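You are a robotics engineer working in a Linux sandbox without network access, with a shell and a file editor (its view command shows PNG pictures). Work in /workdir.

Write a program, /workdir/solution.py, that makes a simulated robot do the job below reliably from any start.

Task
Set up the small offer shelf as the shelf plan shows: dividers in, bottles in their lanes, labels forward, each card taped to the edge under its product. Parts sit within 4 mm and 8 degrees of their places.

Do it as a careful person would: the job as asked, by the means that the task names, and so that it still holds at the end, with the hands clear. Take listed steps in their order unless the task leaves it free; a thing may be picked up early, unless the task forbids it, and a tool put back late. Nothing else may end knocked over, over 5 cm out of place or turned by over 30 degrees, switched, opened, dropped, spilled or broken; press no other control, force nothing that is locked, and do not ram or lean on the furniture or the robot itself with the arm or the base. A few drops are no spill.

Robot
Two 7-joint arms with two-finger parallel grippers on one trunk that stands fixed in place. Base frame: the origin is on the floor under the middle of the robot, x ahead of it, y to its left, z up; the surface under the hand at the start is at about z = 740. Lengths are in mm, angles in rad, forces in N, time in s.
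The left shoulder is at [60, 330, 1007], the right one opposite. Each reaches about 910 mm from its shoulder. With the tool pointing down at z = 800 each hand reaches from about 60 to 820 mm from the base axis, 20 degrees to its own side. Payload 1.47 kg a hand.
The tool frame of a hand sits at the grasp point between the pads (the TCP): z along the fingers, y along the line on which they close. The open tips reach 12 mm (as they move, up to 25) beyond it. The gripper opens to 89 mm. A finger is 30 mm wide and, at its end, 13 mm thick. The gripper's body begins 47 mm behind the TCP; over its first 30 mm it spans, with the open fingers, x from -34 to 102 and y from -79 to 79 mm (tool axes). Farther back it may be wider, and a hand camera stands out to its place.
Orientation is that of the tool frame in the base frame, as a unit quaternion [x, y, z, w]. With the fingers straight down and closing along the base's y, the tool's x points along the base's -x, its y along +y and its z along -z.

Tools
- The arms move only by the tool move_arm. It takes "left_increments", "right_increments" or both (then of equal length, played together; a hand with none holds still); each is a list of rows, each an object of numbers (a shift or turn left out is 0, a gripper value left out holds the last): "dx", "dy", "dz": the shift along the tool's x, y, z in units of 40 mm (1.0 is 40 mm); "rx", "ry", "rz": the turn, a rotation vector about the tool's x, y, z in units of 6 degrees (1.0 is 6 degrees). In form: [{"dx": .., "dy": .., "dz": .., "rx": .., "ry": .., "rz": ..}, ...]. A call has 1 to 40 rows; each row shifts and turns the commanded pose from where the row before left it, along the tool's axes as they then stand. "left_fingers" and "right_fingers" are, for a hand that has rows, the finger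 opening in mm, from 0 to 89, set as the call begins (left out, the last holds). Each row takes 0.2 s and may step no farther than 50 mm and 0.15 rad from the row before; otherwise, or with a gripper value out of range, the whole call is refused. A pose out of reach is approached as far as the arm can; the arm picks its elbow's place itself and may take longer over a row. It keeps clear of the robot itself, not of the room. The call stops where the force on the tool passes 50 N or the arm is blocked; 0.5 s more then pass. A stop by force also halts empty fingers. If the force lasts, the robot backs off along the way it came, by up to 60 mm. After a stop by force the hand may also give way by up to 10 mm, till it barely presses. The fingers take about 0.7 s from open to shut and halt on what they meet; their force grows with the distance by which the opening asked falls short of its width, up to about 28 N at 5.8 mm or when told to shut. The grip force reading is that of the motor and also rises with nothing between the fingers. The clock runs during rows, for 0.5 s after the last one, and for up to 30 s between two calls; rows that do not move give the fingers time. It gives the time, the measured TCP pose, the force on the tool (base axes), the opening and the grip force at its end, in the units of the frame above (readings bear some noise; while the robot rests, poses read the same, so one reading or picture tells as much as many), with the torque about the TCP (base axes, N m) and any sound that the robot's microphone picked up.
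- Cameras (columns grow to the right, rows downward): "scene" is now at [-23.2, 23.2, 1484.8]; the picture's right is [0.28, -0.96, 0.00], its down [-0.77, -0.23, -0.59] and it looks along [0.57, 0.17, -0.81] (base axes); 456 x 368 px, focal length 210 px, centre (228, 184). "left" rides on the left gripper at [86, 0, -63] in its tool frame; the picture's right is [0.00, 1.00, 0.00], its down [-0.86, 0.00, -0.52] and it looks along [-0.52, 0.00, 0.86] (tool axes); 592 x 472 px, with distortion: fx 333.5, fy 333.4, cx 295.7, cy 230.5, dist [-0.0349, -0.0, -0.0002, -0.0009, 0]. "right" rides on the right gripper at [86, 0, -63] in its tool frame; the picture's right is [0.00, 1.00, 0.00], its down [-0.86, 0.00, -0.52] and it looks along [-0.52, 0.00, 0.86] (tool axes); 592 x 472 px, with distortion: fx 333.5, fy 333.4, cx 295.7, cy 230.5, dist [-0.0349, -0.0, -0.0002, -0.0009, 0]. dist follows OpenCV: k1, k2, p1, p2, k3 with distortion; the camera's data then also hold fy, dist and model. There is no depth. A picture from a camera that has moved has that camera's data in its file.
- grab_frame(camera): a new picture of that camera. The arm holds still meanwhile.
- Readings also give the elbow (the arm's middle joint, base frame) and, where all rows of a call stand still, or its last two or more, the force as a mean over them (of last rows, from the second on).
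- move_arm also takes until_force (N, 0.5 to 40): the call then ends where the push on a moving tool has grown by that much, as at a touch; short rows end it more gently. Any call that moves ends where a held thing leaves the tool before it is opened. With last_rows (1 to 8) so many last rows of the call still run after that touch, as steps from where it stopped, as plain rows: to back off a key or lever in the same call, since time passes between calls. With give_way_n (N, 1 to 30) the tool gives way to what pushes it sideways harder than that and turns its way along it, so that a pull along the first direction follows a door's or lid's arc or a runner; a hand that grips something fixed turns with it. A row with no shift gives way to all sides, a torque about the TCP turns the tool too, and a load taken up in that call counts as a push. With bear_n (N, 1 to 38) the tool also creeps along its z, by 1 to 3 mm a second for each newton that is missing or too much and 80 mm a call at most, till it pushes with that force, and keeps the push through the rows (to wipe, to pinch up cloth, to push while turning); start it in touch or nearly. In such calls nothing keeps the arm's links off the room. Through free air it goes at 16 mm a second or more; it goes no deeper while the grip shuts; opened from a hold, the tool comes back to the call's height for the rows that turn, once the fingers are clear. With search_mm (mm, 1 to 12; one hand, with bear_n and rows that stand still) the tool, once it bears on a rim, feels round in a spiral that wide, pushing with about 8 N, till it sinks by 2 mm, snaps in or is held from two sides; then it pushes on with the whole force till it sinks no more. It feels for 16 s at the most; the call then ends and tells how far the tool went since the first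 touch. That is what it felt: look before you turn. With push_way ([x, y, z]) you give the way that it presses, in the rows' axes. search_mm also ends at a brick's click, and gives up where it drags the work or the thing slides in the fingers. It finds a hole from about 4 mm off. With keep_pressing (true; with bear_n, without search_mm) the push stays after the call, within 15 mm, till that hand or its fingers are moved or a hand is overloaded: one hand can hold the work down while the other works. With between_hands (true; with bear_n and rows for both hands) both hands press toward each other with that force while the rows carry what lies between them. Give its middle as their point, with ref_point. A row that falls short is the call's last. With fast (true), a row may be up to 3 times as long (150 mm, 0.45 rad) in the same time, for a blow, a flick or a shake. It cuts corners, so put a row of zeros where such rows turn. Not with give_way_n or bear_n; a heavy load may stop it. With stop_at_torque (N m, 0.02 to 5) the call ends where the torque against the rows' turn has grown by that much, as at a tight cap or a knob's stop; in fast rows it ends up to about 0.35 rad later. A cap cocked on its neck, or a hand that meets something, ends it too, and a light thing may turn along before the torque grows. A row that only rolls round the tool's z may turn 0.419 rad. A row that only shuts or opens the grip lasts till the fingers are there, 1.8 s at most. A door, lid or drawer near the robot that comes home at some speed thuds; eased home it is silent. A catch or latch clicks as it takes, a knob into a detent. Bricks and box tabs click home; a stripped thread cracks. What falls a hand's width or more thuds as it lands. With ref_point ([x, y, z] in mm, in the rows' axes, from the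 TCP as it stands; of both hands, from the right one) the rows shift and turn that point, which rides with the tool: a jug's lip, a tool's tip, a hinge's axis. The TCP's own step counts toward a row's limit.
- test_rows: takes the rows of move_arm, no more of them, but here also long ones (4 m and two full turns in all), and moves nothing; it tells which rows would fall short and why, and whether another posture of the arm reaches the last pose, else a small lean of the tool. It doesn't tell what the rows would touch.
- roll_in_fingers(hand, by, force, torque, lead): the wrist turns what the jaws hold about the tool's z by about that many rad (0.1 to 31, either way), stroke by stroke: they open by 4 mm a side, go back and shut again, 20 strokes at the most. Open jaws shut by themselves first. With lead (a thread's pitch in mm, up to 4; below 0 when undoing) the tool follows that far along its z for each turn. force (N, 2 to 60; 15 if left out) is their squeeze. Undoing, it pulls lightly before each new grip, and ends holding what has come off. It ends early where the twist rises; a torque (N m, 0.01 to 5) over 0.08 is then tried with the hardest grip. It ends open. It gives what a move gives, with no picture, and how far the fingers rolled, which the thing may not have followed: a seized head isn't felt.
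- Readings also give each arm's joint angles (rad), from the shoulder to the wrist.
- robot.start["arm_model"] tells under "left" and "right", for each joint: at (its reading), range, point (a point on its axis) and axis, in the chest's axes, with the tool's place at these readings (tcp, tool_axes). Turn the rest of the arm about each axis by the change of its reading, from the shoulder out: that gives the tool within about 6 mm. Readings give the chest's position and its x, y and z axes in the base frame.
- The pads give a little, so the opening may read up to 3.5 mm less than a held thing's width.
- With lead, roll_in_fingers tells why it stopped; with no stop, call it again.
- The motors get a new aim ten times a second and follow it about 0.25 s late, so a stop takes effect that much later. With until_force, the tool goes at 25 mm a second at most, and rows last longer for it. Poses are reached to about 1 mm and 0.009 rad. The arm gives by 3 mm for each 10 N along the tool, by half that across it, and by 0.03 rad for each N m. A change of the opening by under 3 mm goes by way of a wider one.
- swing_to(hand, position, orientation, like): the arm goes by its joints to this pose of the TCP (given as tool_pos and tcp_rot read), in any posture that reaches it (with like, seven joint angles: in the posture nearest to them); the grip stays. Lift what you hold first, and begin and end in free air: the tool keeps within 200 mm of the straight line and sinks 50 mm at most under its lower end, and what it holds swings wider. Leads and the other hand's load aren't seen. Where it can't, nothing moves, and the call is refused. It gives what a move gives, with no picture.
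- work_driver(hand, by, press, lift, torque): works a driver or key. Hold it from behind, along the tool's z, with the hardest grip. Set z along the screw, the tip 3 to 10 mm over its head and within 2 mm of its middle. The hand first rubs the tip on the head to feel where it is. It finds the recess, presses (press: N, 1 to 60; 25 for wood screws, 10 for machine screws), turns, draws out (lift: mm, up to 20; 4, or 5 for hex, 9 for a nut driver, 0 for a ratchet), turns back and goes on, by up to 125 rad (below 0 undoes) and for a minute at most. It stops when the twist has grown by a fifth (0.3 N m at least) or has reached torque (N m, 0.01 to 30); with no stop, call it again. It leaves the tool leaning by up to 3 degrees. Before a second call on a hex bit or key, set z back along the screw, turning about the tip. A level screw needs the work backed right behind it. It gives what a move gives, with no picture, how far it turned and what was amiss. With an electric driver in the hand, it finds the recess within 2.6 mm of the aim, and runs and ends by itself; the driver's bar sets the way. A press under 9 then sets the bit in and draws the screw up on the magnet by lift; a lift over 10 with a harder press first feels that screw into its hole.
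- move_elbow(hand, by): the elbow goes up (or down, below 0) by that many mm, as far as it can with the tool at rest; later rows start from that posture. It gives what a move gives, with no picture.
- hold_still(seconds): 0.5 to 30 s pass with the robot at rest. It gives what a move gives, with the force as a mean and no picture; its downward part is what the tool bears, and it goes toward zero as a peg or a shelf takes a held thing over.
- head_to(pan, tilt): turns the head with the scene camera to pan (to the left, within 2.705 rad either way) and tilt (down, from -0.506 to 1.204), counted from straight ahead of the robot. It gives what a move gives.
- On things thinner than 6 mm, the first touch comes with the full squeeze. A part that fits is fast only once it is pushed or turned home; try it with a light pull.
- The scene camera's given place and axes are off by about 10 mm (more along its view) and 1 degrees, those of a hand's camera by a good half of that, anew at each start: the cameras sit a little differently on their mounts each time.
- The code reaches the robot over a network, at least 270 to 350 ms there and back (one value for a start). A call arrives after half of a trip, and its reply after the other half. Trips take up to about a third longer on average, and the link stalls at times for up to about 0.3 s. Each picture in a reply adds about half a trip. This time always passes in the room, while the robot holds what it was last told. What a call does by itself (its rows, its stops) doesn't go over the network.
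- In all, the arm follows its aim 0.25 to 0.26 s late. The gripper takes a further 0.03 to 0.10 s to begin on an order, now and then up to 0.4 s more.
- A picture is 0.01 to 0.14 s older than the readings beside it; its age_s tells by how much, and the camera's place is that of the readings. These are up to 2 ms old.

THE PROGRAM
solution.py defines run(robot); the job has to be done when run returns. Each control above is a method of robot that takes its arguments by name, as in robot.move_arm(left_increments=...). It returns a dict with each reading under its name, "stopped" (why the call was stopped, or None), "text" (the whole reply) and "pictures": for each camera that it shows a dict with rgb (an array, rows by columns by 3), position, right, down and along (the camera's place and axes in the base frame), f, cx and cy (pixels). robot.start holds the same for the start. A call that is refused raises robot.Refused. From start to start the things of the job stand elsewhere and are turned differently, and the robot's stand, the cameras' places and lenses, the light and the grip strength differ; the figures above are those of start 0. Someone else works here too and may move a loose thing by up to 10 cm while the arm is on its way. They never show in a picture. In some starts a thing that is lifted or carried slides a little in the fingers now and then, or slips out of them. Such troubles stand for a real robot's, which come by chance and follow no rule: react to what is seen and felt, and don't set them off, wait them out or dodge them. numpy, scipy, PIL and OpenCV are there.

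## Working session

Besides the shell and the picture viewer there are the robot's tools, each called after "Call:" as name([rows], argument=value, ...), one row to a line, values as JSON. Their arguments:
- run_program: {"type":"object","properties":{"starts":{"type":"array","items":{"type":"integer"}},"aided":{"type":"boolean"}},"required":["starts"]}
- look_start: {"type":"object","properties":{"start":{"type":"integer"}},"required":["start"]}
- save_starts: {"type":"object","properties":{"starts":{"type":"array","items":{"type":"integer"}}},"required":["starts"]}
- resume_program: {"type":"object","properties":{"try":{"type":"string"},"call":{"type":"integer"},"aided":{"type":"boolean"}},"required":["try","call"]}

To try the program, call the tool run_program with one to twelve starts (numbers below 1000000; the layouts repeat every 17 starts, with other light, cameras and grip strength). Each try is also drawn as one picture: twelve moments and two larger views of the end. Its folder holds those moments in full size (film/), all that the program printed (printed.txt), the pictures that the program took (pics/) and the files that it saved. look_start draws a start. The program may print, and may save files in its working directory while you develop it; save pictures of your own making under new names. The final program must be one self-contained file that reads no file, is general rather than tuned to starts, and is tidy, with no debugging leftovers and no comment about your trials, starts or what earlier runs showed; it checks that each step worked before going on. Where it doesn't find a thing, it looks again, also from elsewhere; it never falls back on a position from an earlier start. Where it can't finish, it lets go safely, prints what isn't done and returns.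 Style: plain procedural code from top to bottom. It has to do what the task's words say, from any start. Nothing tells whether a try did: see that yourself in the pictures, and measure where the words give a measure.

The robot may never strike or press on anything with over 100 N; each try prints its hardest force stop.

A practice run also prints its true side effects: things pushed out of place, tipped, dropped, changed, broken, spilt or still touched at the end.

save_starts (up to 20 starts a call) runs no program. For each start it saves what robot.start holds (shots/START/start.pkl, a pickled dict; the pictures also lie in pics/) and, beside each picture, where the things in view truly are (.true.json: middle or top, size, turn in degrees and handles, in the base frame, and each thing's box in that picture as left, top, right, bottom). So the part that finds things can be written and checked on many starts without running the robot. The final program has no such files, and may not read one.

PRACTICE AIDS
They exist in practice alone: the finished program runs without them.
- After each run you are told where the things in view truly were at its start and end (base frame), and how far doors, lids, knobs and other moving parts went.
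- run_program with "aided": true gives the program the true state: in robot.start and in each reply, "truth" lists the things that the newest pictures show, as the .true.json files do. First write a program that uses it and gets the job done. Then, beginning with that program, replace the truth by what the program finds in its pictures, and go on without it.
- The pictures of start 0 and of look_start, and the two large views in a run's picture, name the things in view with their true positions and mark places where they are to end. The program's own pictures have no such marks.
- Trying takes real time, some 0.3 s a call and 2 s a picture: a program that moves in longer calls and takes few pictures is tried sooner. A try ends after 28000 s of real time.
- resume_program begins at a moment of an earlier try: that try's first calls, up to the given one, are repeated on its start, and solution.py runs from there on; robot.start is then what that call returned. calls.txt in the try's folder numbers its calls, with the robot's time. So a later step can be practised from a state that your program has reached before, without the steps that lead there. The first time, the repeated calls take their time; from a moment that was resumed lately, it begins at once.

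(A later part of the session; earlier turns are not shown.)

```bash
cd /workdir; cat src/d_camera.py src/e_shelf.py src/f_colour.py
```

```text
# ---------------------------------------------------------------- cameras

LENS = shift(86, 0, -63) @ turn(0, -0.5439, 0) @ turn(0, 0, np.pi / 2)


def mounted(view, error):
    """The view with its camera's place corrected by the mount's error (mm, then 1/300 rad)."""
    pose = view.given @ shift(*error[:3]) @ turn(*error[3:] / 300)
    return SimpleNamespace(**{**vars(view), "pose": pose, "eye": pose[:3, 3]})


def project(view, points):
    local = (np.asarray(points, float) - view.eye) @ view.pose[:3, :3]
    x, y = (local[..., i] / np.maximum(local[..., 2], 1e-3) for i in (0, 1))
    k1, k2, p1, p2, k3 = view.distortion
    r2 = np.minimum(x * x + y * y, 3)
    radial = 1 + r2 * (k1 + r2 * (k2 + r2 * k3))
    return np.stack([x * radial + 2 * p1 * x * y + p2 * (r2 + 2 * x * x),
                     y * radial + 2 * p2 * x * y + p1 * (r2 + 2 * y * y)], -1) * view.focal + view.centre


def sample(image, pixels, smooth=cv2.INTER_LINEAR):
    """The image's values at the pixels; 0 outside it."""
    flat = np.clip(pixels, -9, 9999).astype(np.float32).reshape(-1, 2)
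    rows = np.pad(flat, ((0, -len(flat) % 256 or 256), (0, 0))).reshape(-1, 256, 2)
    values = cv2.remap(image, rows, None, smooth).reshape((-1,) + image.shape[2:])
    return values[:len(flat)].reshape(pixels.shape[:-1] + image.shape[2:])


def paint(mask, view, points, value):
    corners = np.clip(project(view, points), -3000, 3000).astype(np.int32)
    cv2.fillConvexPoly(mask, cv2.convexHull(corners), value)


def make_view(camera, picture):
    """A picture with its camera, a mask without the hand's own fingers, and the other hand's boxes."""
    given = shift(*picture["position"])
    given[:3, :3] = Rotation.from_matrix(np.column_stack([picture[k] for k in ("right", "down", "along")])).as_matrix()
    rgb = picture["rgb"].astype(np.float32)
    view = mounted(SimpleNamespace(
        camera=camera, given=given, rgb=rgb, features={}, focal=np.array([picture["f"], picture.get("fy", picture["f"])]),
        centre=np.array([picture["cx"], picture["cy"]]), distortion=np.array(picture.get("dist", np.zeros(5)), float),
        clear=np.pad(np.ones((rgb.shape[0] - 8, rgb.shape[1] - 8), np.float32), 4), hand=[]), world.mount[camera])
    if camera in HANDS:
        view.hand, opening = hand_boxes(OTHER[camera]), world.reading[camera + "_width"]
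        view.clear[-40:] = 0
        tip = 26 - 12.5 * (opening / 89) ** 3
        for side, (inner, outer, short) in itertools.product((-1, 1), ((-1, 12, 0), (3, 22, 28), (6, 46 - opening / 8, 52))):
            finger = grid((-16, 16), side * (opening / 2 + np.array([inner, outer])), (-55, tip - short))
            paint(view.clear, view, apply(pose_of(camera), finger), 0)
    return view


def photograph(camera):
    view = make_view(camera, world.robot.grab_frame(camera=camera)["pictures"][camera])
    return view if world.shelf is None else balance(view)


def screens(view, thing=None):
    """What can hide the thing in the view."""
    return as_room(scenery(thing) + view.hand)


def viewpoints(hand, eyes, target, roll=None):
    """Free poses of the hand from which its camera looks at the target, at most one for each eye."""
    room, arm, balls = obstacles(), other_arm(hand), balls_of(hand)
    wanted = 0.5 * lean_and_roll(hand, world.aim[hand])[1] if roll is None else roll
    for eye in eyes:
        along = unit(target - eye)
        right = unit(np.cross(along, (0.01, 1, 0.1)))
        camera = shift(*eye)
        camera[:3, :3] = np.column_stack([right, np.cross(along, right), along])
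        options = []
        for spin in np.radians(np.arange(0, 360, 15)):
            pose = camera @ turn(0, 0, spin) @ inverse(LENS)
            lean, rolled = lean_and_roll(hand, pose)
            if stretch(hand, pose) < 632 and np.hypot(*(pose[:2, 3] - world.arm[hand].shoulder[:2])) > 220:
                options.append((abs(rolled - wanted) + max(np.linalg.norm(lean) - 0.9, 0) * 3, pose))
        for _, pose in sorted(options, key=lambda option: option[0]):
            joints = easy_joints(hand, pose, 0.3)
            if joints is not None and gaps(np.vstack([carried(balls, [pose])[0], link_balls(hand, joints)]), room, arm).min() > 30:
                yield pose
                break


def look_from(hand, eyes, target, roll=None):
    """A view of the target from the first of the eyes that the hand's camera gets to; None if there is none."""
    for pose in itertools.islice(viewpoints(hand, eyes, target, roll), 4):
        poses = way_to(hand, pose)
        if poses is not None:
            must(play(hand, poses, rest=3))
            view = photograph(hand)
            straighten_arm(hand)
            return view
    return None


def look(hand, eye, target, roll=None):
    """A view of the target from the eye, or from as near to it as the hand gets; None if it gets nowhere."""
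    return look_from(hand, np.linspace(eye, world.arm[hand].shoulder + (300, 0, 200), 16), target, roll)


def look_at_face(hand, thing, pose, away, shunned=()):
    """A view of a thing's face (a card's front), as square and as little hidden as can be had, from a new side."""
    spots = apply(pose, {"bottle": grid((0,), (-15, 15), (25, 50, 75)), "divider": grid((0,), (-50, 50), (-5, -35)),
                         "card": grid((0,), (-40, 0, 40), (-5, -40))}[thing.kind])
    room, target, options = as_room(scenery(thing) + hand_boxes(OTHER[hand])), spots.mean(0), []
    for azimuth, height in np.radians(grid(range(0, 360, 20), (25, 35, 45, 55, 65, 80))):
        way = np.array([np.cos(azimuth) * np.cos(height), np.sin(azimuth) * np.cos(height), np.sin(height)])
        facing = -way @ pose[:3, 0] if thing.kind == "card" else abs(way @ pose[:3, 0])
        eye = target + away * way
        if facing > 0.25 and all(np.linalg.norm(eye - view.eye) > 100 for view in shunned):
            shown = in_sight(eye, spots, room).mean()
            options.append((min(facing, 0.65) * shown ** 2 - np.linalg.norm(eye - world.aim[hand][:3, 3]) / 3000, eye))
    return look_from(hand, [eye for _, eye in sorted(options, key=lambda option: -option[0])], target)


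def on_shelf(*point):
    return apply(world.shelf, point)


# ---------------------------------------------------------------- fitting outlines to pictures

BRIGHTER, DARKER, ANY, DARK_LINE = range(4)


def stroke(start, end, outward, look, spacing=6.0):
    """An edge as rows of: a point, the way along it, the way out across it, and how it looks from inside out."""
    start, end = np.array(start, float), np.array(end, float)
    points = np.linspace(start, end, max(2, round(np.linalg.norm(end - start) / spacing)))
    return np.hstack([points, np.tile([*unit(end - start), *outward, look], (len(points), 1))])


def find_edges(view, pose, outline, reach, colour=None):
    """Where the picture shows the outline, with the colour inside it: (the points seen, their pixels, the normals there)."""
    points = apply(pose, outline[:, :3])
    pixels = project(view, points)
    along = project(view, points + outline[:, 3:6] @ pose[:3, :3].T) - pixels
    along /= np.maximum(np.linalg.norm(along, axis=1, keepdims=True), 1e-9)
    normals = along[:, ::-1] * (-1, 1)
    normals *= np.sign(((project(view, points + outline[:, 6:9] @ pose[:3, :3].T) - pixels) * normals).sum(1))[:, None]
    steps = np.arange(-reach - 3, reach + 3.01, 0.25)
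    across = pixels[:, None] + steps[:, None] * normals[:, None]
    profile = np.mean([sample(view.rgb, across + k * along[:, None], cv2.INTER_CUBIC) for k in (-2, -1, 0, 1, 2)], 0)
    profile /= np.maximum(profile.mean((1, 2), keepdims=True), 0) + 20
    slope = gaussian_filter1d(profile, 3, axis=1, order=1) * 4
    answers = [slope.mean(2), -slope.mean(2), np.sqrt((slope ** 2).mean(2)),
               gaussian_filter1d(profile.mean(2), 4, axis=1, order=2) * 40]
    answer = np.choose(outline[:, 9:].astype(int), answers)[:, 12:-12]
    steps, rows = steps[12:-12], np.arange(len(outline))
    peaks = (answer[:, 1:-1] > answer[:, :-2]) & (answer[:, 1:-1] >= answer[:, 2:])
    merit = np.minimum(answer[:, 1:-1], 0.25) * peaks * np.exp(-0.5 * (steps[1:-1] / reach) ** 2)
    if colour is not None:
        shown = sample(feature(view, colour), across) / 255
        inside = np.max([shown[:, 13 - k:-13 - k] for k in (4, 8, 12)], 0)
        merit *= np.clip(0.35 + inside - 0.8 * shown[:, 23:-3], 0.1, 1)
    best = merit.argmax(1) + 1
    before, peak, after = (answer[rows, best + k] for k in (-1, 0, 1))
    offset = steps[best] + 0.125 * (before - after) / np.minimum(before - 2 * peak + after, -1e-9)
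    seen = (merit.max(1) > 0.012) & (sample(view.clear, across[:, [8, -9]]).min(1) > 0.99)
    return outline[seen, :3], (pixels + normals * offset[:, None])[seen], normals[seen]


def visible(view, pose, outline, room=None):
    points = apply(pose, outline[:, :3])
    shown = sample(view.clear, project(view, points)) > 0.99
    return outline[shown if room is None else shown & in_sight(view.eye, points, room)]


def misses(view, pose, edges):
    points, pixels, normals = edges
    return ((project(view, apply(pose, points)) - pixels) * normals).sum(1)


# ---------------------------------------------------------------- the shelf

def shelf_outline(eye):
    """The shelf's edges that show from the eye, in its own frame."""
    parts = [stroke((28, y, 0), (125, y, 0), (0, side, 0), BRIGHTER, 8)
             for side in (-1, 1) for y in PITCH * np.arange(-2, 3) + side * 3.7]
    parts += [stroke((x, -205, z), (x, 205, z), outward, look, 8) for x, z, outward, look, shown in (
        (0, 0, (-1, 0, 0), BRIGHTER, eye[0] > 5), (DECK_DEPTH, 0, (1, 0, 0), BRIGHTER, eye[0] < 140),
        (21.2, 0, (1, 0, 0), DARK_LINE, True), (146.9, 40.9, (0, 0, -1), BRIGHTER, eye[0] < 100)) if shown]
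    return np.vstack(parts)


def spot_shelf(view, near, span):
    """The shelf's rough pose within the span round a pose: a blue deck with five dark slots. None if there is none."""
    logs = np.log(view.rgb + 8)
    blue = logs[..., 2] - logs[..., 0]
    grey = logs.mean(2)
    xs, ys = np.arange(-60, 200, 3.0), np.arange(-279, 280, 3.0)
    x, y = np.meshgrid(xs, ys, indexing="ij")
    deck = (x > 0) & (x < DECK_DEPTH) & (np.abs(y) < DECK_HALF)
    around = (x < -30) | (x > DECK_DEPTH) | (np.abs(y) > DECK_HALF + 12)
    slots = deck & (x > 21) & (x < 135) & (np.abs(wrap(y / PITCH * 2 * np.pi)) < 0.2)
    best = (0.25, None)
    for yaw in np.radians(np.arange(-span[1], span[1] + 1, 2)):
        frame = near @ turn(0, 0, yaw)
        wide = [np.arange(axis[0] - span[0], axis[-1] + span[0] + 1, 3.0) for axis in (xs, ys)]
        pixels = project(view, apply(frame, grid(*wide, (0,)))).reshape(len(wide[0]), len(wide[1]), 2)
        seen = sample(view.clear, pixels) > 0.99
        flat_blue, flat_grey = sample(blue, pixels), sample(grey, pixels)
        blueness = np.clip((flat_blue - np.percentile(flat_blue[seen], 25) - 0.1) * 5, 0, 1)
        lines = np.clip((cv2.blur(flat_grey, (9, 1)) - flat_grey) * 3, 0, 1)
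        score = sum(cv2.matchTemplate((image * seen).astype(np.float32), pattern.astype(np.float32), cv2.TM_CCORR)
                    for image, pattern in ((blueness, deck / deck.sum() - around / around.sum()), (lines, slots / slots.sum())))
        row, column = np.unravel_index(score.argmax(), score.shape)
        if score.max() > best[0]:
            best = (score.max(), frame @ shift(3 * row - span[0], 3 * column - span[0], 0))
    return best[1]


def fit_shelf(views, start):
    """Fits the shelf's pose and the errors of both camera mounts: (share of its edges seen, pose, errors)."""
    def placed(values):
        errors = dict(zip(HANDS, (values[4:10], values[10:])))
        return start @ upright(*values[:3], values[3] / 300), [mounted(view, errors[view.camera]) for view in views]

    def residuals(values):
        shelf, moved = placed(values)
        return np.concatenate([misses(view, shelf, edges) for view, edges in zip(moved, found)] + [values / slack])

    values, slack = np.zeros(16), np.array([15, 15, 3] + [15] * 13)
    for reach in (14, 10, 7, 5, 3, 2, 2):
        shelf, moved = placed(values)
        shown = [visible(view, shelf, shelf_outline(apply(inverse(shelf), view.eye))) for view in moved]
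        found = [find_edges(view, shelf, outline, reach) for view, outline in zip(moved, shown)]
        values = least_squares(residuals, values, loss="cauchy", f_scale=max(0.4, reach / 4), max_nfev=12).x
    return np.sum(np.abs(residuals(values)) < 0.8) / (sum(map(len, shown)) + 50), placed(values)[0], values[4:]


def calibrate(views):
    """Sets the shelf's pose and the errors of the camera mounts from the views. False if they do not agree on them."""
    fits = [fit_shelf(views, world.shelf @ shift(x, 0, 0)) for x in (0, -12, -24, 12)]
    world.dbg = [round(f[0], 2) for f in fits]
    share, shelf, errors = max(fits, key=lambda each: each[0])
    if share < 0.58:
        return False
    world.shelf = shelf
    world.mount.update(left=errors[:6], right=errors[6:])
    return True


# ---------------------------------------------------------------- colours, and searching by them

TABLE_COLOUR = np.array([180, 175, 155], np.float32)

# Hue in degrees, saturation and brightness as ranges, in a picture balanced to the table's colour.
COLOURS = {
    "floor wash": ((20, 35), (0.60, 1), (50, 400)), "floor wash cap": ((5, 28), (0.17, 0.58), (35, 150)),
    "surface cleaner": ((102, 152), (0.12, 0.42), (80, 400)), "surface cleaner cap": ((140, 176), (0.2, 0.65), (30, 135)),
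    "bath cleaner": ((-48, -12), (0.27, 1), (30, 400)), "bath cleaner cap": ((24, 41), (0.19, 0.42), (185, 400)),
    "toilet gel": ((174, 200), (0.45, 1), (30, 400)), "toilet gel cap": ((35, 47), (0.55, 1), (140, 400)),
    "floor wash card": ((20, 38), (0.22, 1), (70, 400)), "surface cleaner card": ((88, 136), (0.12, 0.4), (40, 400)),
    "bath cleaner card": ((-40, 10), (0.08, 1), (30, 400)), "toilet gel card": ((154, 200), (0.1, 1), (25, 400)),
    "header": ((85, 140), (0.2, 0.7), (20, 110)), "yellow": ((50, 66), (0.5, 1), (70, 400)),
}


def balance(view):
    """Scales the view's colours so that the table has its usual one."""
    points = on_shelf(0, 0, 0) + grid(range(-160, 440, 12), range(-640, 380, 12), (-DECK_HEIGHT,))
    pixels = project(view, points)
    colours = sample(view.rgb, pixels[(sample(view.clear, pixels) > 0.99) & in_sight(view.eye, points, screens(view))])
    known = world.cast.get(view.camera)
    if known is not None:
        colours = colours[np.abs(np.log((colours + 1) / (colours[:, 1:2] + 1) / known)).max(1) < 0.07]
    if len(colours) > 60:
        table = np.percentile(colours, 65, axis=0)
        world.cast.setdefault(view.camera, table / table[1])
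    else:
        table = world.cast.get(view.camera, TABLE_COLOUR / 175) * np.percentile(view.rgb[..., 1], 70)
    view.rgb = (view.rgb * TABLE_COLOUR / table).astype(np.float32)
    return view


def within(values, bounds, soft):
    return np.clip(np.minimum(values - bounds[0], bounds[1] + soft * (bounds[1] == 1) - values) / soft + 0.5, 0, 1)


def feature(view, name):
    """A picture, 0 to 255, of how well each pixel answers to the name."""
    if name not in view.features:
        rgb = cv2.GaussianBlur(view.rgb, (0, 0), 0.7) + 1
        hue, saturation, value = cv2.split(cv2.cvtColor(rgb, cv2.COLOR_RGB2HSV))
        if name in ("white line", "white patch"):
            blue, reach = rgb[..., 2], 17 if name == "white line" else 111
            around = cv2.morphologyEx(cv2.medianBlur(blue, 5), cv2.MORPH_OPEN, np.ones((reach, reach), np.uint8))
            image = np.clip((0.92 - around / blue) / 0.12, 0, 1) * np.clip((blue - 130) / 50, 0, 1)
            image *= np.clip((0.15 - saturation) / 0.06, 0, 1)
        elif name == "ink":
            image = np.clip((175 - rgb[..., 2]) / 80, 0, 1)
        else:
            hues, saturations, values = COLOURS[name]
            image = (within((hue + 90) % 360 - 90, hues, (hues[1] - hues[0]) / 3) * within(saturation, saturations, 0.08)
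                     * within(value, values, 25))
        view.features[name] = (255 * image).astype(np.uint8)
    return view.features[name]


def unexplained(view, room, known):
    """The view with the depth to which each pixel sees freely: none where it shows one of the known boxes."""
    pixels = grid(*(np.arange(1.5, size, 4) for size in view.clear.shape))[:, ::-1]
    rays = cv2.undistortPoints((pixels - view.centre)[:, None] / view.focal, np.eye(3), view.distortion)[:, 0]
    rays = np.pad(rays, ((0, 0), (0, 1)), constant_values=1) @ view.pose[:3, :3].T
    depth = depths(view.eye, rays, room)
    if known:
        depth[depths(view.eye, rays, as_room(known)) < depth + 1] = 0
    depth = depth.reshape(len(view.clear) // 4, -1).repeat(4, 0).repeat(4, 1)
    return SimpleNamespace(**{**vars(view), "depth": (depth + 8) * (view.clear > 0.99)})


def likeness(views, pattern, poses):
    """How well each pose fits the pattern: rows of a feature, its weight, its points and the side it shows on, or 0."""
    score = np.zeros(len(poses))
    for name, weight, points, side in pattern:
        spots = np.asarray(points, float) @ poses[:, :3, :3].transpose(0, 2, 1) + poses[:, None, :3, 3]
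        total, count = np.zeros((2, *spots.shape[:2]), np.float32)
        for view in views:
            pixels, away = project(view, spots), (spots - view.eye) @ view.pose[:3, 2]
            seen = (sample(view.depth, pixels, cv2.INTER_NEAREST) > away) & (away > 20)
            if side:
                way = view.eye - poses[:, :3, 3]
                seen &= (side * (way * poses[:, :3, 0]).sum(1) > 0.2 * np.linalg.norm(way, axis=1))[:, None]
            total += seen * sample(feature(view, name), pixels) / 255
            count += seen
        score += weight * (total / np.maximum(count, 1 if side else min(len(views), 2))).mean(1)
    return score


def strayed(pose, steps):
    """The pose shifted and turned in its own frame by each row of steps."""
    moves = np.tile(np.eye(4), (len(steps), 1, 1))
    moves[:, :3, 3], moves[:, :3, :3] = steps[:, :3], Rotation.from_rotvec(steps[:, 3:]).as_matrix()
    return pose @ moves


def best_poses(views, pattern, poses, spread, count):
    """The likeliest few of the poses that differ from each other, each improved by trying others round it."""
    rng, found = np.random.default_rng(0), []
    scores = np.concatenate([likeness(views, pattern, part) for part in np.array_split(poses, len(poses) // 4000 + 1)])
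    middle = np.mean([np.mean(points, 0) for _, _, points, _ in pattern], 0)
    for _ in range(count):
        pose = poses[scores.argmax()]
        apart = np.linalg.norm((poses - pose)[:, :3] @ np.append(middle, 1), axis=1)
        scores[(apart < 22) & (np.abs(poses[:, :3, 0] @ pose[:3, 0]) > 0.7)] = -9
        for scale in (1, 0.7, 0.5, 0.3):
            steps = np.vstack([np.zeros(6), rng.normal(size=(120, 6)) * spread * scale])
            trials = strayed(pose @ shift(*middle), steps) @ shift(*-middle)
            likely = likeness(views, pattern, trials)
            pose = trials[likely.argmax()]
        found.append((likely.max(), pose))
    return sorted(found, key=lambda each: -each[0])


def placed_at(spots, attitudes):
    poses = np.tile(attitudes, (len(spots), 1, 1, 1))
    poses[:, :, :3, 3] += spots[:, None]
    return poses.reshape(-1, 4, 4)


# ---------------------------------------------------------------- the plan

PLAN_LEAN, PLAN_PITCH = 0.436, 88.0


def read_plan(views):
    """Finds the plan behind the shelf and reads its products from left to right. False if it cannot be read."""
    def drawn(ys, heights):
        return apply(turn(0, PLAN_LEAN, 0), grid((0,), np.ravel(ys), heights))

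    lanes = PLAN_PITCH * (1.5 - np.arange(4))
    pattern = [("ink", 0.5, drawn(np.add.outer(lanes, (-26, -10, 14)), (156, 168)), 0),
               ("ink", -0.5, drawn(np.add.outer(PLAN_PITCH * np.arange(-2, 3), (-16, 4)), (156, 168)), 0),
               ("ink", 0.5, np.vstack([drawn((-187, 187), (8, 30)), drawn(lanes, (84,))]), 0),
               ("ink", -0.5, drawn((-201, -172, -60, 60, 172, 201), (8, 30)), 0)]
    views = [unexplained(view, as_room(shelf_boxes()), []) for view in views]
    poses = world.shelf @ placed_at(grid(range(200, 380, 8), range(-200, 201, 8), (0,)),
                                    [turn(0, 0, yaw) for yaw in np.radians(range(-24, 25, 4))])
    score, pose = best_poses(views, pattern, poses, np.array([5, 5, 0, 0, 0, 0.04]), 6)[0]
    shown = np.array([[likeness(views, [(product, 1, drawn(y + np.arange(-24, 15, 4), range(154, 173, 4)), 0)], pose[None])[0]
                       for product in PRODUCTS] for y in lanes])
    *_, rival, order = sorted(itertools.permutations(range(4)), key=lambda each: shown[range(4), each].sum())
    if score < 0.3 or shown[range(4), order].sum() < shown[range(4), rival].sum() + 0.35:
        return False
    world.plan, world.lanes = pose @ turn(0, PLAN_LEAN, 0), [PRODUCTS[i] for i in order]
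    return True
```

```bash
cd /workdir; cat src/g_fit.py src/g_hunt.py
```

```text
# ---------------------------------------------------------------- what the things look like

# Heights on a bottle's shoulder and cap, with the half depth and the half width there.
FOOT = ((0, 15.2, 24.0), (4, 18.3, 27.0))
SHOULDERS = {
    "floor wash": ((98, 18.3, 27.2), (105, 17.6, 26.5), (112, 16.4, 24.5), (124.5, 13.7, 14.9)),
    "surface cleaner": ((105, 18.3, 27.2), (112, 18, 26.6), (117, 17.1, 24.6), (121, 15.5, 21.4), (124.5, 13.3, 14.8)),
    "bath cleaner": ((105, 18.3, 27.2), (112, 18.1, 26.9), (117, 17.5, 25.7), (121, 16.8, 22.7), (124.5, 14.2, 15.4)),
    "toilet gel": ((85, 18.3, 27.2), (97, 17.7, 26), (105, 16.7, 24.4), (112, 15.2, 21), (124.5, 13.7, 13.8)),
}
CAP = ((131.1, 13.5, 13.5), (152, 13.5, 13.5), (153, 12.6, 12.6))
SQUARENESS = 3.6
# The half width, the foot and the top of the front label (side -1) and of the back label.
LABELS = {-1: (21, 15.8, 86), 1: (19.1, 18.5, 82.9)}


@functools.cache
def rings(levels):
    """Points round a bottle at each level; its section goes from round at the neck to nearly square."""
    angles, points = np.linspace(0, 2 * np.pi, 40, endpoint=False), []
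    for z, depth, width in levels:
        power = 2 / np.interp(width, (13.5, 27), (2, SQUARENESS))
        x, y = (np.sign(part) * np.abs(part) ** power for part in (np.cos(angles), np.sin(angles)))
        points.append(np.column_stack([depth * x, width * y, np.full(len(x), z)]))
    return np.vstack(points)


def on_label(side, ys, zs):
    y, z = grid(ys, zs).T
    return np.column_stack([side * 19.1 * (1 - np.abs(y / 27) ** SQUARENESS) ** (1 / SQUARENESS), y, z])


def divider_face(x):
    arc = np.exp(1j * np.linspace(0, np.pi / 2, 6)) * 13 + (42.5 - 13j)
    return np.array([(x, side * spot.real, spot.imag) for side in (-1, 1) for spot in (*arc, 55.5 - 55j)])


def silhouette(view, pose, points):
    """The outline of the convex hull of the points, and its corners in the picture."""
    pixels = project(view, apply(pose, points)).astype(np.float32)
    loop = cv2.convexHull(pixels, returnPoints=False)[:, 0]
    loop = np.append(loop, loop[0])
    length = np.append(0, np.cumsum(np.linalg.norm(np.diff(pixels[loop], axis=0), axis=1)))
    at = np.arange(0, length[-1] - 0.2, max(4, length[-1] / 120))
    spots, ahead = (np.column_stack([np.interp(at + k, length, axis) for axis in points[loop].T]) for k in (0, 0.2))
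    ways = [way / np.linalg.norm(way, axis=1, keepdims=True) for way in (ahead - spots, spots - points.mean(0))]
    return np.column_stack([spots, *ways, np.full(len(at), ANY)]), pixels[loop]


def outlines(thing, view, pose, finely=True):
    """The thing's edges that show in the view, each with the colour inside it; a divider's faint ones only finely."""
    eye = apply(inverse(pose), view.eye)
    side = 1 if eye[0] > 0 else -1
    if thing.kind == "divider":
        near, far = divider_face(2.5 * side), divider_face(-2.5 * side)
        parts = [(silhouette(view, pose, np.vstack([near, far]))[0], "white patch")]
        return parts + [(silhouette(view, pose, near)[0], None)] if finely and abs(eye[0]) > 20 else parts
    if thing.kind == "card":
        if eye[0] > -0.2 * np.linalg.norm(eye):
            return [(silhouette(view, pose, grid((-0.4, 0.4), (-45, 45), (-64, 0)))[0], None)]
        bands = (("header", 0, -15.4), (thing.product + " card", -15.4, -32), ("yellow", -32, -64))
        parts = [(stroke((-0.4, y, top - 2), (-0.4, y, foot + 2), (0, y, 0), ANY, 2.5), colour)
                 for colour, top, foot in bands for y in (-45, 45)]
        return parts + [(stroke((-0.4, -42, z), (-0.4, 42, z), (0, 0, up), ANY, 4), colour) for colour, z, up in (
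            ("header", 0, 1), ("header", -15.4, -1), ("yellow", -32, 1), ("yellow", -64, -1))]
    cap, corners = silhouette(view, pose, rings(CAP))
    body = silhouette(view, pose, rings(FOOT + SHOULDERS[thing.product]))[0]
    uncovered = [cv2.pointPolygonTest(corners, tuple(pixel), True) < -2 for pixel in project(view, apply(pose, body[:, :3]))]
    parts = [(cap, thing.product + " cap"), (body[uncovered], thing.product)]
    half, low, high = LABELS[side]
    for ys, zs, along, inward in (((-half, half), np.arange(low + 3, high, 6), (0, 0, 1), (0, -1, 0)),
                                  (np.linspace(3 - half, half - 3, 8), (low, high), (0, 1, 0), (0, 0, -1))):
        spots = on_label(side, ys, zs)
        normals = spots * (1, 0.35, 0)
        facing = ((eye - spots) * normals).sum(1) / np.linalg.norm(eye - spots, axis=1) / np.linalg.norm(normals, axis=1)
        rows = np.column_stack([spots, np.tile(along, (len(spots), 1)), np.sign(spots - (0, 0, 50)) * inward, np.full(len(spots), ANY)])
        parts.append((rows[facing > 0.2], thing.product))
    return parts


# ---------------------------------------------------------------- fitting a thing to pictures

# How far a pose may stray from a guess: along x, y and z in mm, and about them in rad.
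STANDING = {"bottle": np.array([30, 30, 0.4, 0.003, 0.003, 1.0]), "divider": np.array([30, 30, 0.4, 0.003, 0.012, 1.0]),
            "card": np.array([30, 30, 0.4, 0.003, 0.04, 1.0])}
LOOSE = np.array([30, 30, 30, 0.5, 0.5, 0.5])
# How many pixels from the outline an edge is looked for, round by round.
REACHES = (10, 6, 4, 3, 2, 2)


def stand_under(thing, pose):
    """The part of its rack or holder that a plate must stand in, to be upright just above the table."""
    if thing.kind == "bottle" or tilt_of(pose) > 0.12 or not TABLE_Z + 60 < pose[2, 3] < TABLE_Z + 74:
        return []
    parts = ((25, 50, 8), (8.5, 41, 22)) if thing.kind == "divider" else ((15, 56, 16),)
    foot = upright(*pose[:2, 3], TABLE_Z, yaw_of(pose))
    return [box(foot, (-depth, -width, 0), (depth, width, height)) for depth, width, height in parts]


def edges_of(thing, view, pose, reach, room):
    """The edges of the thing that are found in the view, and how many could have been."""
    found, expected = [], 0
    for outline, colour in outlines(thing, view, pose, finely=reach <= 3):
        outline = visible(view, pose, outline, room) if len(outline) else outline
        if len(outline):
            found.append(find_edges(view, pose, outline, reach, colour))
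            expected += len(outline)
    return [np.vstack(part) for part in zip(*found)] or [np.zeros((0, width)) for width in (3, 2, 2)], expected


def refine(thing, views, guess, slack, frame=None, reaches=REACHES):
    """Moves the guess, in the frame or its own, until the thing's edges lie on those in the views.

    Gives the pose, the share of all edges that agree with it, and for each view how many do and how many could.
    """
    frame = guess if frame is None else frame
    to_frame = inverse(frame) @ guess
    rooms = [as_room(scenery(thing) + view.hand + stand_under(thing, guess)) for view in views]

    def placed(values):
        return frame @ shift(*values[:3] * slack[:3]) @ turn(*values[3:] * slack[3:]) @ to_frame

    def residuals(values):
        pose = placed(values)
        return [misses(view, pose, edges) for view, (edges, _) in zip(views, found)]

    values = np.zeros(6)
    for reach in reaches:
        found = [edges_of(thing, view, placed(values), reach, room) for view, room in zip(views, rooms)]
        miss, step = np.concatenate(residuals(values)), np.zeros(6)
        slopes = np.column_stack([(np.concatenate(residuals(values + probe)) - miss) * 1e3 for probe in np.eye(6) / 1e3])
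        for scale in np.array([1, 0.7, 0.5, 0.4]) * max(reach / 2, 1.5):
            weighted = slopes.T / (1 + ((miss + slopes @ step) / scale) ** 2) / max(reach, 4)
            step = np.linalg.solve(weighted @ slopes + np.eye(6), -weighted @ miss - values)
        values = values + step
    agree = np.array([np.sum(np.abs(miss) < 1) for miss in residuals(values)])
    expected = np.array([count for _, count in found])
    return SimpleNamespace(pose=placed(values), share=agree.sum() / (expected.sum() + 10), agree=agree, expected=expected)


def best_fit(thing, views, guesses, slack, frame=None, lead=0.0, reaches=REACHES):
    """The best of the fits from the guesses; the first of them has the lead."""
    fits = [refine(thing, views, guess, slack, frame, reaches) for guess in guesses]
    return max(fits, key=lambda fit: fit.share + lead * (fit is fits[0]))



# ---------------------------------------------------------------- finding things

MIDDLE = {"bottle": (0, 0, 76), "divider": (0, 0, -27.5), "card": (0, 0, -32)}
# The heights of a thing's frame above the table, and above the deck, at which it can stand.
LEVELS = {"bottle": ((0,), (0,)), "divider": ((63, 55), (43, 55)), "card": ((70,), (70,))}


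def middle_of(thing):
    return apply(thing.pose, MIDDLE[thing.kind])


def over_deck(points):
    x, y, _ = apply(inverse(world.shelf), points).T
    return (x > 0) & (x < DECK_DEPTH) & (np.abs(y) < DECK_HALF)


def over_table(point, margin):
    """Whether the point lies within the margin of the part of the table on which things have been seen."""
    return cv2.pointPolygonTest(world.table, tuple(point[:2]), True) > -margin


def ground_under(points):
    return np.where(over_deck(points), world.shelf[2, 3], TABLE_Z)


def stands(pose):
    return tilt_of(pose) < 0.12


def slack_of(thing, pose):
    return STANDING[thing.kind] if stands(pose) else LOOSE


def pattern_of(thing, standing):
    """The colours on a thing and round it; a search begins from the middle of the first row."""
    if thing.kind == "bottle":
        return [(thing.product, 0.3, grid((0,), (-19, 0, 19), (92, 104)), 0),
                (thing.product, 0.3, grid((0,), (-24, 24), (8, 35, 62)), 0),
                (thing.product + " cap", 0.4, grid((-6, 6), (-6, 6), (138, 149)), 0)]
    if thing.kind == "card":
        ys = np.linspace(-42, 42, 7)
        return [("header", 0.3, grid((0,), ys, (-3, -12.5)), -1), (thing.product + " card", 0.45, grid((0,), ys, (-18, -29)), -1),
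                ("yellow", 0.25, np.vstack([grid((0,), ys, (-33.7,)), grid((0,), (-43.5, 0, 43.5), (-39, -45))]), -1)]
    if standing:
        return [("white line", 1.0, grid((0,), range(-48, 49, 8), (-1,)), 0),
                ("white line", -0.5, np.vstack([grid((0,), (-70, -62, 62, 70), (-1,)), grid((-9, 9), (-30, 0, 30), (2,))]), 0)]
    return [("white patch", 1.0, grid((0,), (-50, -25, 0, 25, 50), (-6, -27.5, -49)), 0),
            ("white patch", -0.8, np.vstack([grid((0,), (-64, 64), (-8, -27, -47)), grid((0,), (-40, 0, 40), (9, -64))]), 0)]


def look_alikes(thing, pose, standing):
    """The pose, and those that the thing's colours do not tell from it."""
    if thing.kind == "bottle":
        return [pose @ turn(0, 0, spin) for spin in (0, 0.8, 1.6, -0.8)]
    if standing or thing.kind == "card":
        return [pose @ shift(x, y, 0) for x, y in ((0, 0), (3.5, 0), (-3.5, 0), (0, 6), (0, -6))]
    return [pose, pose @ shift(0, 0, -55) @ turn(np.pi, 0, 0)]


def set_level(thing, pose):
    """The pose set exactly upright at a height where the thing stands, if it is nearly so; else None."""
    point = pose[:3, 3]
    for level in ground_under(point) + np.array(LEVELS[thing.kind][int(over_deck(point))]):
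        if stands(pose) and abs(point[2] - level) < 3.5:
            return upright(*point[:2], level, yaw_of(pose))
    return None


def product_on(card, pose, views):
    """The product whose colour the band of a card at that pose shows; None if the views do not tell."""
    views = [unexplained(view, screens(view, card), []) for view in views]
    band = grid((0,), range(-42, 43, 3), (-20, -23.5, -27))
    shown = [likeness(views, [(product + " card", 1, band, -1)], pose[None])[0] for product in PRODUCTS]
    return PRODUCTS[np.argmax(shown)] if max(shown) > 0.2 else None


def is_other_card(thing, views):
    return thing.kind == "card" and product_on(thing, thing.pose, views) not in (thing.product, None)


def hunt(thing, views, standing):
    """Searches the views for the thing, standing as things do at the start or lying anyhow. Gives a fit or None."""
    pattern, thin = pattern_of(thing, standing), standing and thing.kind != "bottle"
    spots = apply(world.shelf, grid(range(-330, 480, 4 if thin else 8), range(-760, 560, 4 if thin else 8), (0,)))
    spots[:, 2] = ground_under(spots)
    core, yaws = pattern[0][2].mean(0), [turn(0, 0, yaw) for yaw in np.radians(range(0, 360, 10 if thin else 20))]
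    if standing:
        spots[:, 2] += core[2] + np.where(over_deck(spots), *(levels[0] for levels in LEVELS[thing.kind][::-1]))
        attitudes, spread = np.array(yaws), np.array([2.5, 6, 0, 0, 0, 0.06] if thin else [4, 4, 0, 0, 0, 0.5])
    else:
        spots = np.vstack([spots + (0, 0, height) for height in ((20, 45, 70) if thing.kind == "bottle" else (3, 22, 42, 62))])
        spots = np.vstack([spots, apply(world.shelf, grid((-1,), range(-230, 231, 5), (-10, 0, 10)))])
        tilts = [turn(0, tilt, 0) for tilt in (1.57, 1.9, 1.15, 0.7, 0.3, 0)] + [turn(0, 1.57, 0) @ turn(0, 0, 0.5), turn(1.57, 0, 0)]
        attitudes, spread = np.array([yaw @ tilt for yaw in yaws for tilt in tilts]), np.array([5, 5, 5, 0.12, 0.12, 0.12])
    views = [unexplained(view, screens(view, thing), loose_boxes(thing)) for view in views]
    evidence = likeness(views, [(pattern[0][0], 1, [(0, 0, 0)], 0)], placed_at(spots, [np.eye(4)]))
    spots = spots[np.argsort(-evidence * np.random.default_rng(0).uniform(0.6, 1, len(spots)))[:200]]
    fits = []
    for likely, pose in best_poses(views, pattern, placed_at(spots, attitudes @ shift(*-core)), spread, 4):
        if likely > 0.2 and (not fits or likely > 0.6 * fits[0].likely):
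            seeing = [view for view in views if sample(view.clear, project(view, apply(pose, core))) > 0]
            seeing = sorted(seeing, key=lambda view: np.linalg.norm(view.eye - pose[:3, 3]))[:5] or views
            for guess in look_alikes(thing, pose, standing):
                fit = refine(thing, seeing, guess, slack_of(thing, pose) if standing else LOOSE)
                fit.likely, fit.views = likeness(views, pattern, fit.pose[None])[0], seeing
                fits.append(fit)
    fits = [fit for fit in fits if thing.kind != "card" or product_on(thing, fit.pose, fit.views) == thing.product]
    fit = max(fits, key=lambda each: each.share + each.likely, default=None)
    world.dbg = fit
    least = {"bottle": (0.45, 0.22), "divider": (0.55, 0.4), "card": (0.6, 0.22)}[thing.kind]
    return fit if fit and fit.share > least[0] and fit.likely > least[1] else None


def locate(thing, views, anyhow):
    """Sets the thing's pose from the views, if they show it."""
    fits = [hunt(thing, views, standing) for standing in (True, False)[:1 + anyhow]]
    fit = max(filter(None, fits), key=lambda each: each.share, default=None)
    if fit is None:
        return
    level = set_level(thing, fit.pose)
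    thing.pose = fit.pose if level is None else refine(thing, fit.views, level, slack_of(thing, level)).pose
    thing.views, thing.faced = [] if thing.kind == "divider" and level is not None else fit.views[:2], False
    thing.searches = 0
    world.stands += stand_under(thing, thing.pose)
    world.table = cv2.convexHull(np.vstack([world.table[:, 0], middle_of(thing)[:2]]).astype(np.float32))


def confirm(thing, views, slack=None):
    """Corrects the thing's pose by new views of it; raises where the last of them does not show it there."""
    guesses = [thing.pose]
    if slack is None:
        guesses += ([thing.pose @ turn(0, 0, spin) for spin in (0.25, -0.25, 0.7, -0.7)] if thing.kind == "bottle"
                    else [thing.pose @ shift(x, 0, 0) for x in (3.5, -3.5, 7, -7)])
    for used, least in ((thing.views + views, 0.5), (views, 0.72)):
        fit = best_fit(thing, used, guesses, slack_of(thing, thing.pose) if slack is None else slack, lead=0.02)
        note("confirm", thing, fit)
        if fit.agree[-1] >= least * fit.expected[-1]:
            thing.pose, thing.views = fit.pose, used[-2:]
            return
    raise RuntimeError(f"the {name_of(thing)} is not where it was")


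def label_way(thing, pose, view):
    """1 if the coloured label is on the front of a bottle at that pose, -1 if it is on its back, 0 if the view does not tell.

    The front label has bold, coloured dots where the back label is an even grey.
    """
    eye = apply(inverse(pose), view.eye) - (0, 0, 60)
    side = 1 if eye[0] > 0 else -1
    spots = apply(pose, on_label(side, range(-13, 14), range(37, 73)))
    pixels = project(view, spots)
    shown = (sample(view.clear, pixels) > 0.99) & in_sight(view.eye, spots, screens(view, thing))
    if abs(eye[0]) < 0.35 * np.linalg.norm(eye) or shown.mean() < 0.97:
        return 0
    patch = cv2.GaussianBlur(sample(view.rgb, pixels).reshape(27, 36, 3) + 4, (0, 0), 1.3)
    contrast = np.median(np.abs(np.log(patch / np.median(patch, 1, keepdims=True))).mean((1, 2)))
    tints = (patch / patch.mean(2, keepdims=True))[:, 14:31].reshape(-1, 3)
    gaudy = np.ptp(tints, axis=1).mean() + 3 * np.linalg.norm(tints.std(0))
    if contrast > 0.075 and gaudy > 0.35:
        return -side
    return side if contrast < 0.07 and gaudy < 0.35 else 0


def read_label(thing, view):
    """Turns the bottle's frame so that its front is the side with the coloured label, if the view tells which that is."""
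    way = label_way(thing, thing.pose, view)
    thing.faced = thing.faced or way != 0
    if way < 0:
        thing.pose = thing.pose @ turn(0, 0, np.pi)


def hands_by_nearness(point):
    """Both hands, first the one that is nearer to the point or already at work."""
    return sorted(HANDS, key=lambda hand: np.linalg.norm(world.arm[hand].shoulder - point) + 80 * is_parked(hand))


def view_face(thing, pose, away, shunned=()):
    """A view of a thing's face by either hand, or None."""
    for hand in hands_by_nearness(pose[:3, 3]):
        park(OTHER[hand])
        view = look_at_face(hand, thing, pose, away, shunned)
        if view is not None:
            return view
    return None


def study(thing):
    """Looks closely at a thing's face before it is moved: is it the right card, which way does a bottle's label point?"""
    seen = []
    while len(seen) < 4:
        view = view_face(thing, thing.pose, 260.0 if thing.kind == "bottle" else 220.0, seen)
        if view is None:
            return
        seen.append(view)
        confirm(thing, [view])
        if thing.kind == "bottle":
            read_label(thing, view)
        elif is_other_card(thing, [view]):
            raise RuntimeError(f"the {name_of(thing)} is not where it was")
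        if thing.faced or thing.kind != "bottle":
            return


def look_round(x, y, eyes):
    """Views of a spot of the table, given in the shelf's frame, from eyes given relative to it."""
    views, target = [], on_shelf(x, y, -50)
    hand = hands_by_nearness(target)[0]
    park(OTHER[hand])
    for eye in eyes:
        views.append(look(hand, on_shelf(x + eye[0], y + eye[1], eye[2]), target))
    return [view for view in views if view is not None]


def review(views, slack=None):
    """Checks each thing that shows well in the views; forgets the places of those that are not there, and gives them."""
    gone = []
    for thing in [thing for thing in world.things if thing.pose is not None]:
        leans = (0, 0.15, -0.15) if thing.kind == "divider" and stands(thing.pose) else (0,)
        guesses = [thing.pose @ shift(0, 0, -55) @ turn(0, lean, 0) @ shift(0, 0, 55) for lean in leans]
        fit = best_fit(thing, views, guesses, slack_of(thing, thing.pose) if slack is None else slack[thing.kind], lead=0.08, reaches=(5, 3, 2, 2))
        note("review", thing, fit)
        if fit.expected.sum() > 100 and (fit.share < 0.3 or is_other_card(thing, views)):
            lose(thing, middle_of(thing))
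            gone.append(thing)
        elif fit.expected.sum() > 100 and fit.share > 0.5 and slack is not None:
            thing.pose = fit.pose
    return gone


def lose(thing, near):
    thing.pose, thing.near, thing.views, thing.faced = None, near, [], False


def lost_things():
    return [thing for thing in world.things if thing.pose is None and thing.searches < 3]


def unseen_space():
    """The space in which the things whose places are unknown may stand."""
    height = 160 if any(thing.kind == "bottle" for thing in lost_things()) else 75
    return [box(np.eye(4), (180, -900, 0), (1200, 900, TABLE_Z + height)),
            box(world.shelf, (0, -DECK_HALF, 0), (DECK_DEPTH, DECK_HALF, height))]


def look_for_cards(spots):
    """Views from the front of cards that may stand on the table at these spots of the shelf's frame."""
    card = next(thing for thing in world.things if thing.kind == "card")
    views = [view_face(card, world.shelf @ shift(x, y, 70 - DECK_HEIGHT), 260.0) for x, y in spots]
    return [view for view in views if view is not None]


def search(things):
    """Looks for things whose places are unknown: first where they were last, then all over the table."""
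    near = apply(inverse(world.shelf), things[0].near)[:2]
    spots = sorted([(-90, 300), (220, 300), (-130, 0), (210, 0), (-90, -330), (200, -330), (50, -620)],
                   key=lambda spot: np.linalg.norm(near - spot))
    views = []
    try:
        for x, y in [near] + spots:
            things = [thing for thing in things if thing.pose is None]
            if not things:
                break
            world.unseen = unseen_space()
            for thing in things:
                thing.searches += 1 / 8
            new = look_round(x, y, apply(turn(0, 0, np.ceil(things[0].searches) - 1), ((-170, 0, 230), (30, 110, 300), (30, -110, 300))))
            if x < 0 and any(thing.kind == "card" for thing in things):
                new += look_for_cards([(x, y - 60), (x, y + 60)])
            if new:
                things += review(new)
                views = (views + new)[-9:]
                for thing in things:
                    locate(thing, views, anyhow=True)
    finally:
        world.unseen = []


def survey_shelf():
    """Finds the shelf, the cameras' errors and the plan; gives the views that it took."""
    world.unseen = [box(np.eye(4), (180, -900, 0), (1200, 900, 910)), box(np.eye(4), (630, -500, 0), (1200, 500, 1100))]
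    for pan, offset in ((0.0, 0), (0.3, 30), (-0.3, -30)):
        for hand in HANDS:
            park(hand)
        world.shelf = None
        world.reading = world.robot.head_to(pan=pan, tilt=0.92)
        world.shelf = spot_shelf(photograph("scene"), shift(520, 0, TABLE_Z + DECK_HEIGHT), (270, 24))
        if world.shelf is None:
            continue
        world.unseen[1] = box(world.shelf @ shift(230, 0, 0) @ turn(0, PLAN_LEAN, 0), (-3, -400, -34), (60, 400, 270))
        views = []
        for hand, side in SIDE.items():
            park(OTHER[hand])
            for eye, target, roll in (((50, 80, 340), (70, 60, 0), 0), ((50, 130, 230), (75, 110, 0), -side * 1.7),
                                      ((50, 130, 230), (75, 110, 0), side * 1.7), ((-70, 90, 300), (210, 20, 30), None)):
                view = look(hand, on_shelf(eye[0] + offset, side * eye[1], eye[2]), on_shelf(target[0], side * target[1], target[2]), roll)
                if view is not None and not views:
                    closer = spot_shelf(view, world.shelf, (75, 4))
                    world.shelf = world.shelf if closer is None else closer
                views += [view] * (view is not None)
        if len(views) > 5 and calibrate(views):
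            views = [mounted(view, world.mount[view.camera]) for view in views]
            if read_plan(views):
                return views
    raise RuntimeError("the shelf or its plan is not found")


def survey_things(views):
    """Looks over the table round the shelf for the things that the job needs."""
    world.unseen = world.unseen[:1]
    rack = look_round(50, -350, ((-90, 0, 270), (70, 20, 290)))
    views += rack + look_round(-40, 330, ((-80, -60, 330), (50, 60, 330))) + look_round(220, 330, ((-50, 0, 340),))
    bottles, dividers, cards = ([thing for thing in world.things if thing.kind == kind] for kind in ("bottle", "divider", "card"))
    for thing in bottles:
        locate(thing, views, anyhow=False)
    for thing in dividers:
        locate(thing, rack + views[4:8], anyhow=False)
    search(bottles)
    world.unseen = unseen_space()[:1]
    views += look_for_cards((-110, y) for y in (170, 0, -170))
    for thing in cards:
        locate(thing, views[-3:], anyhow=False)
    world.unseen = []
```

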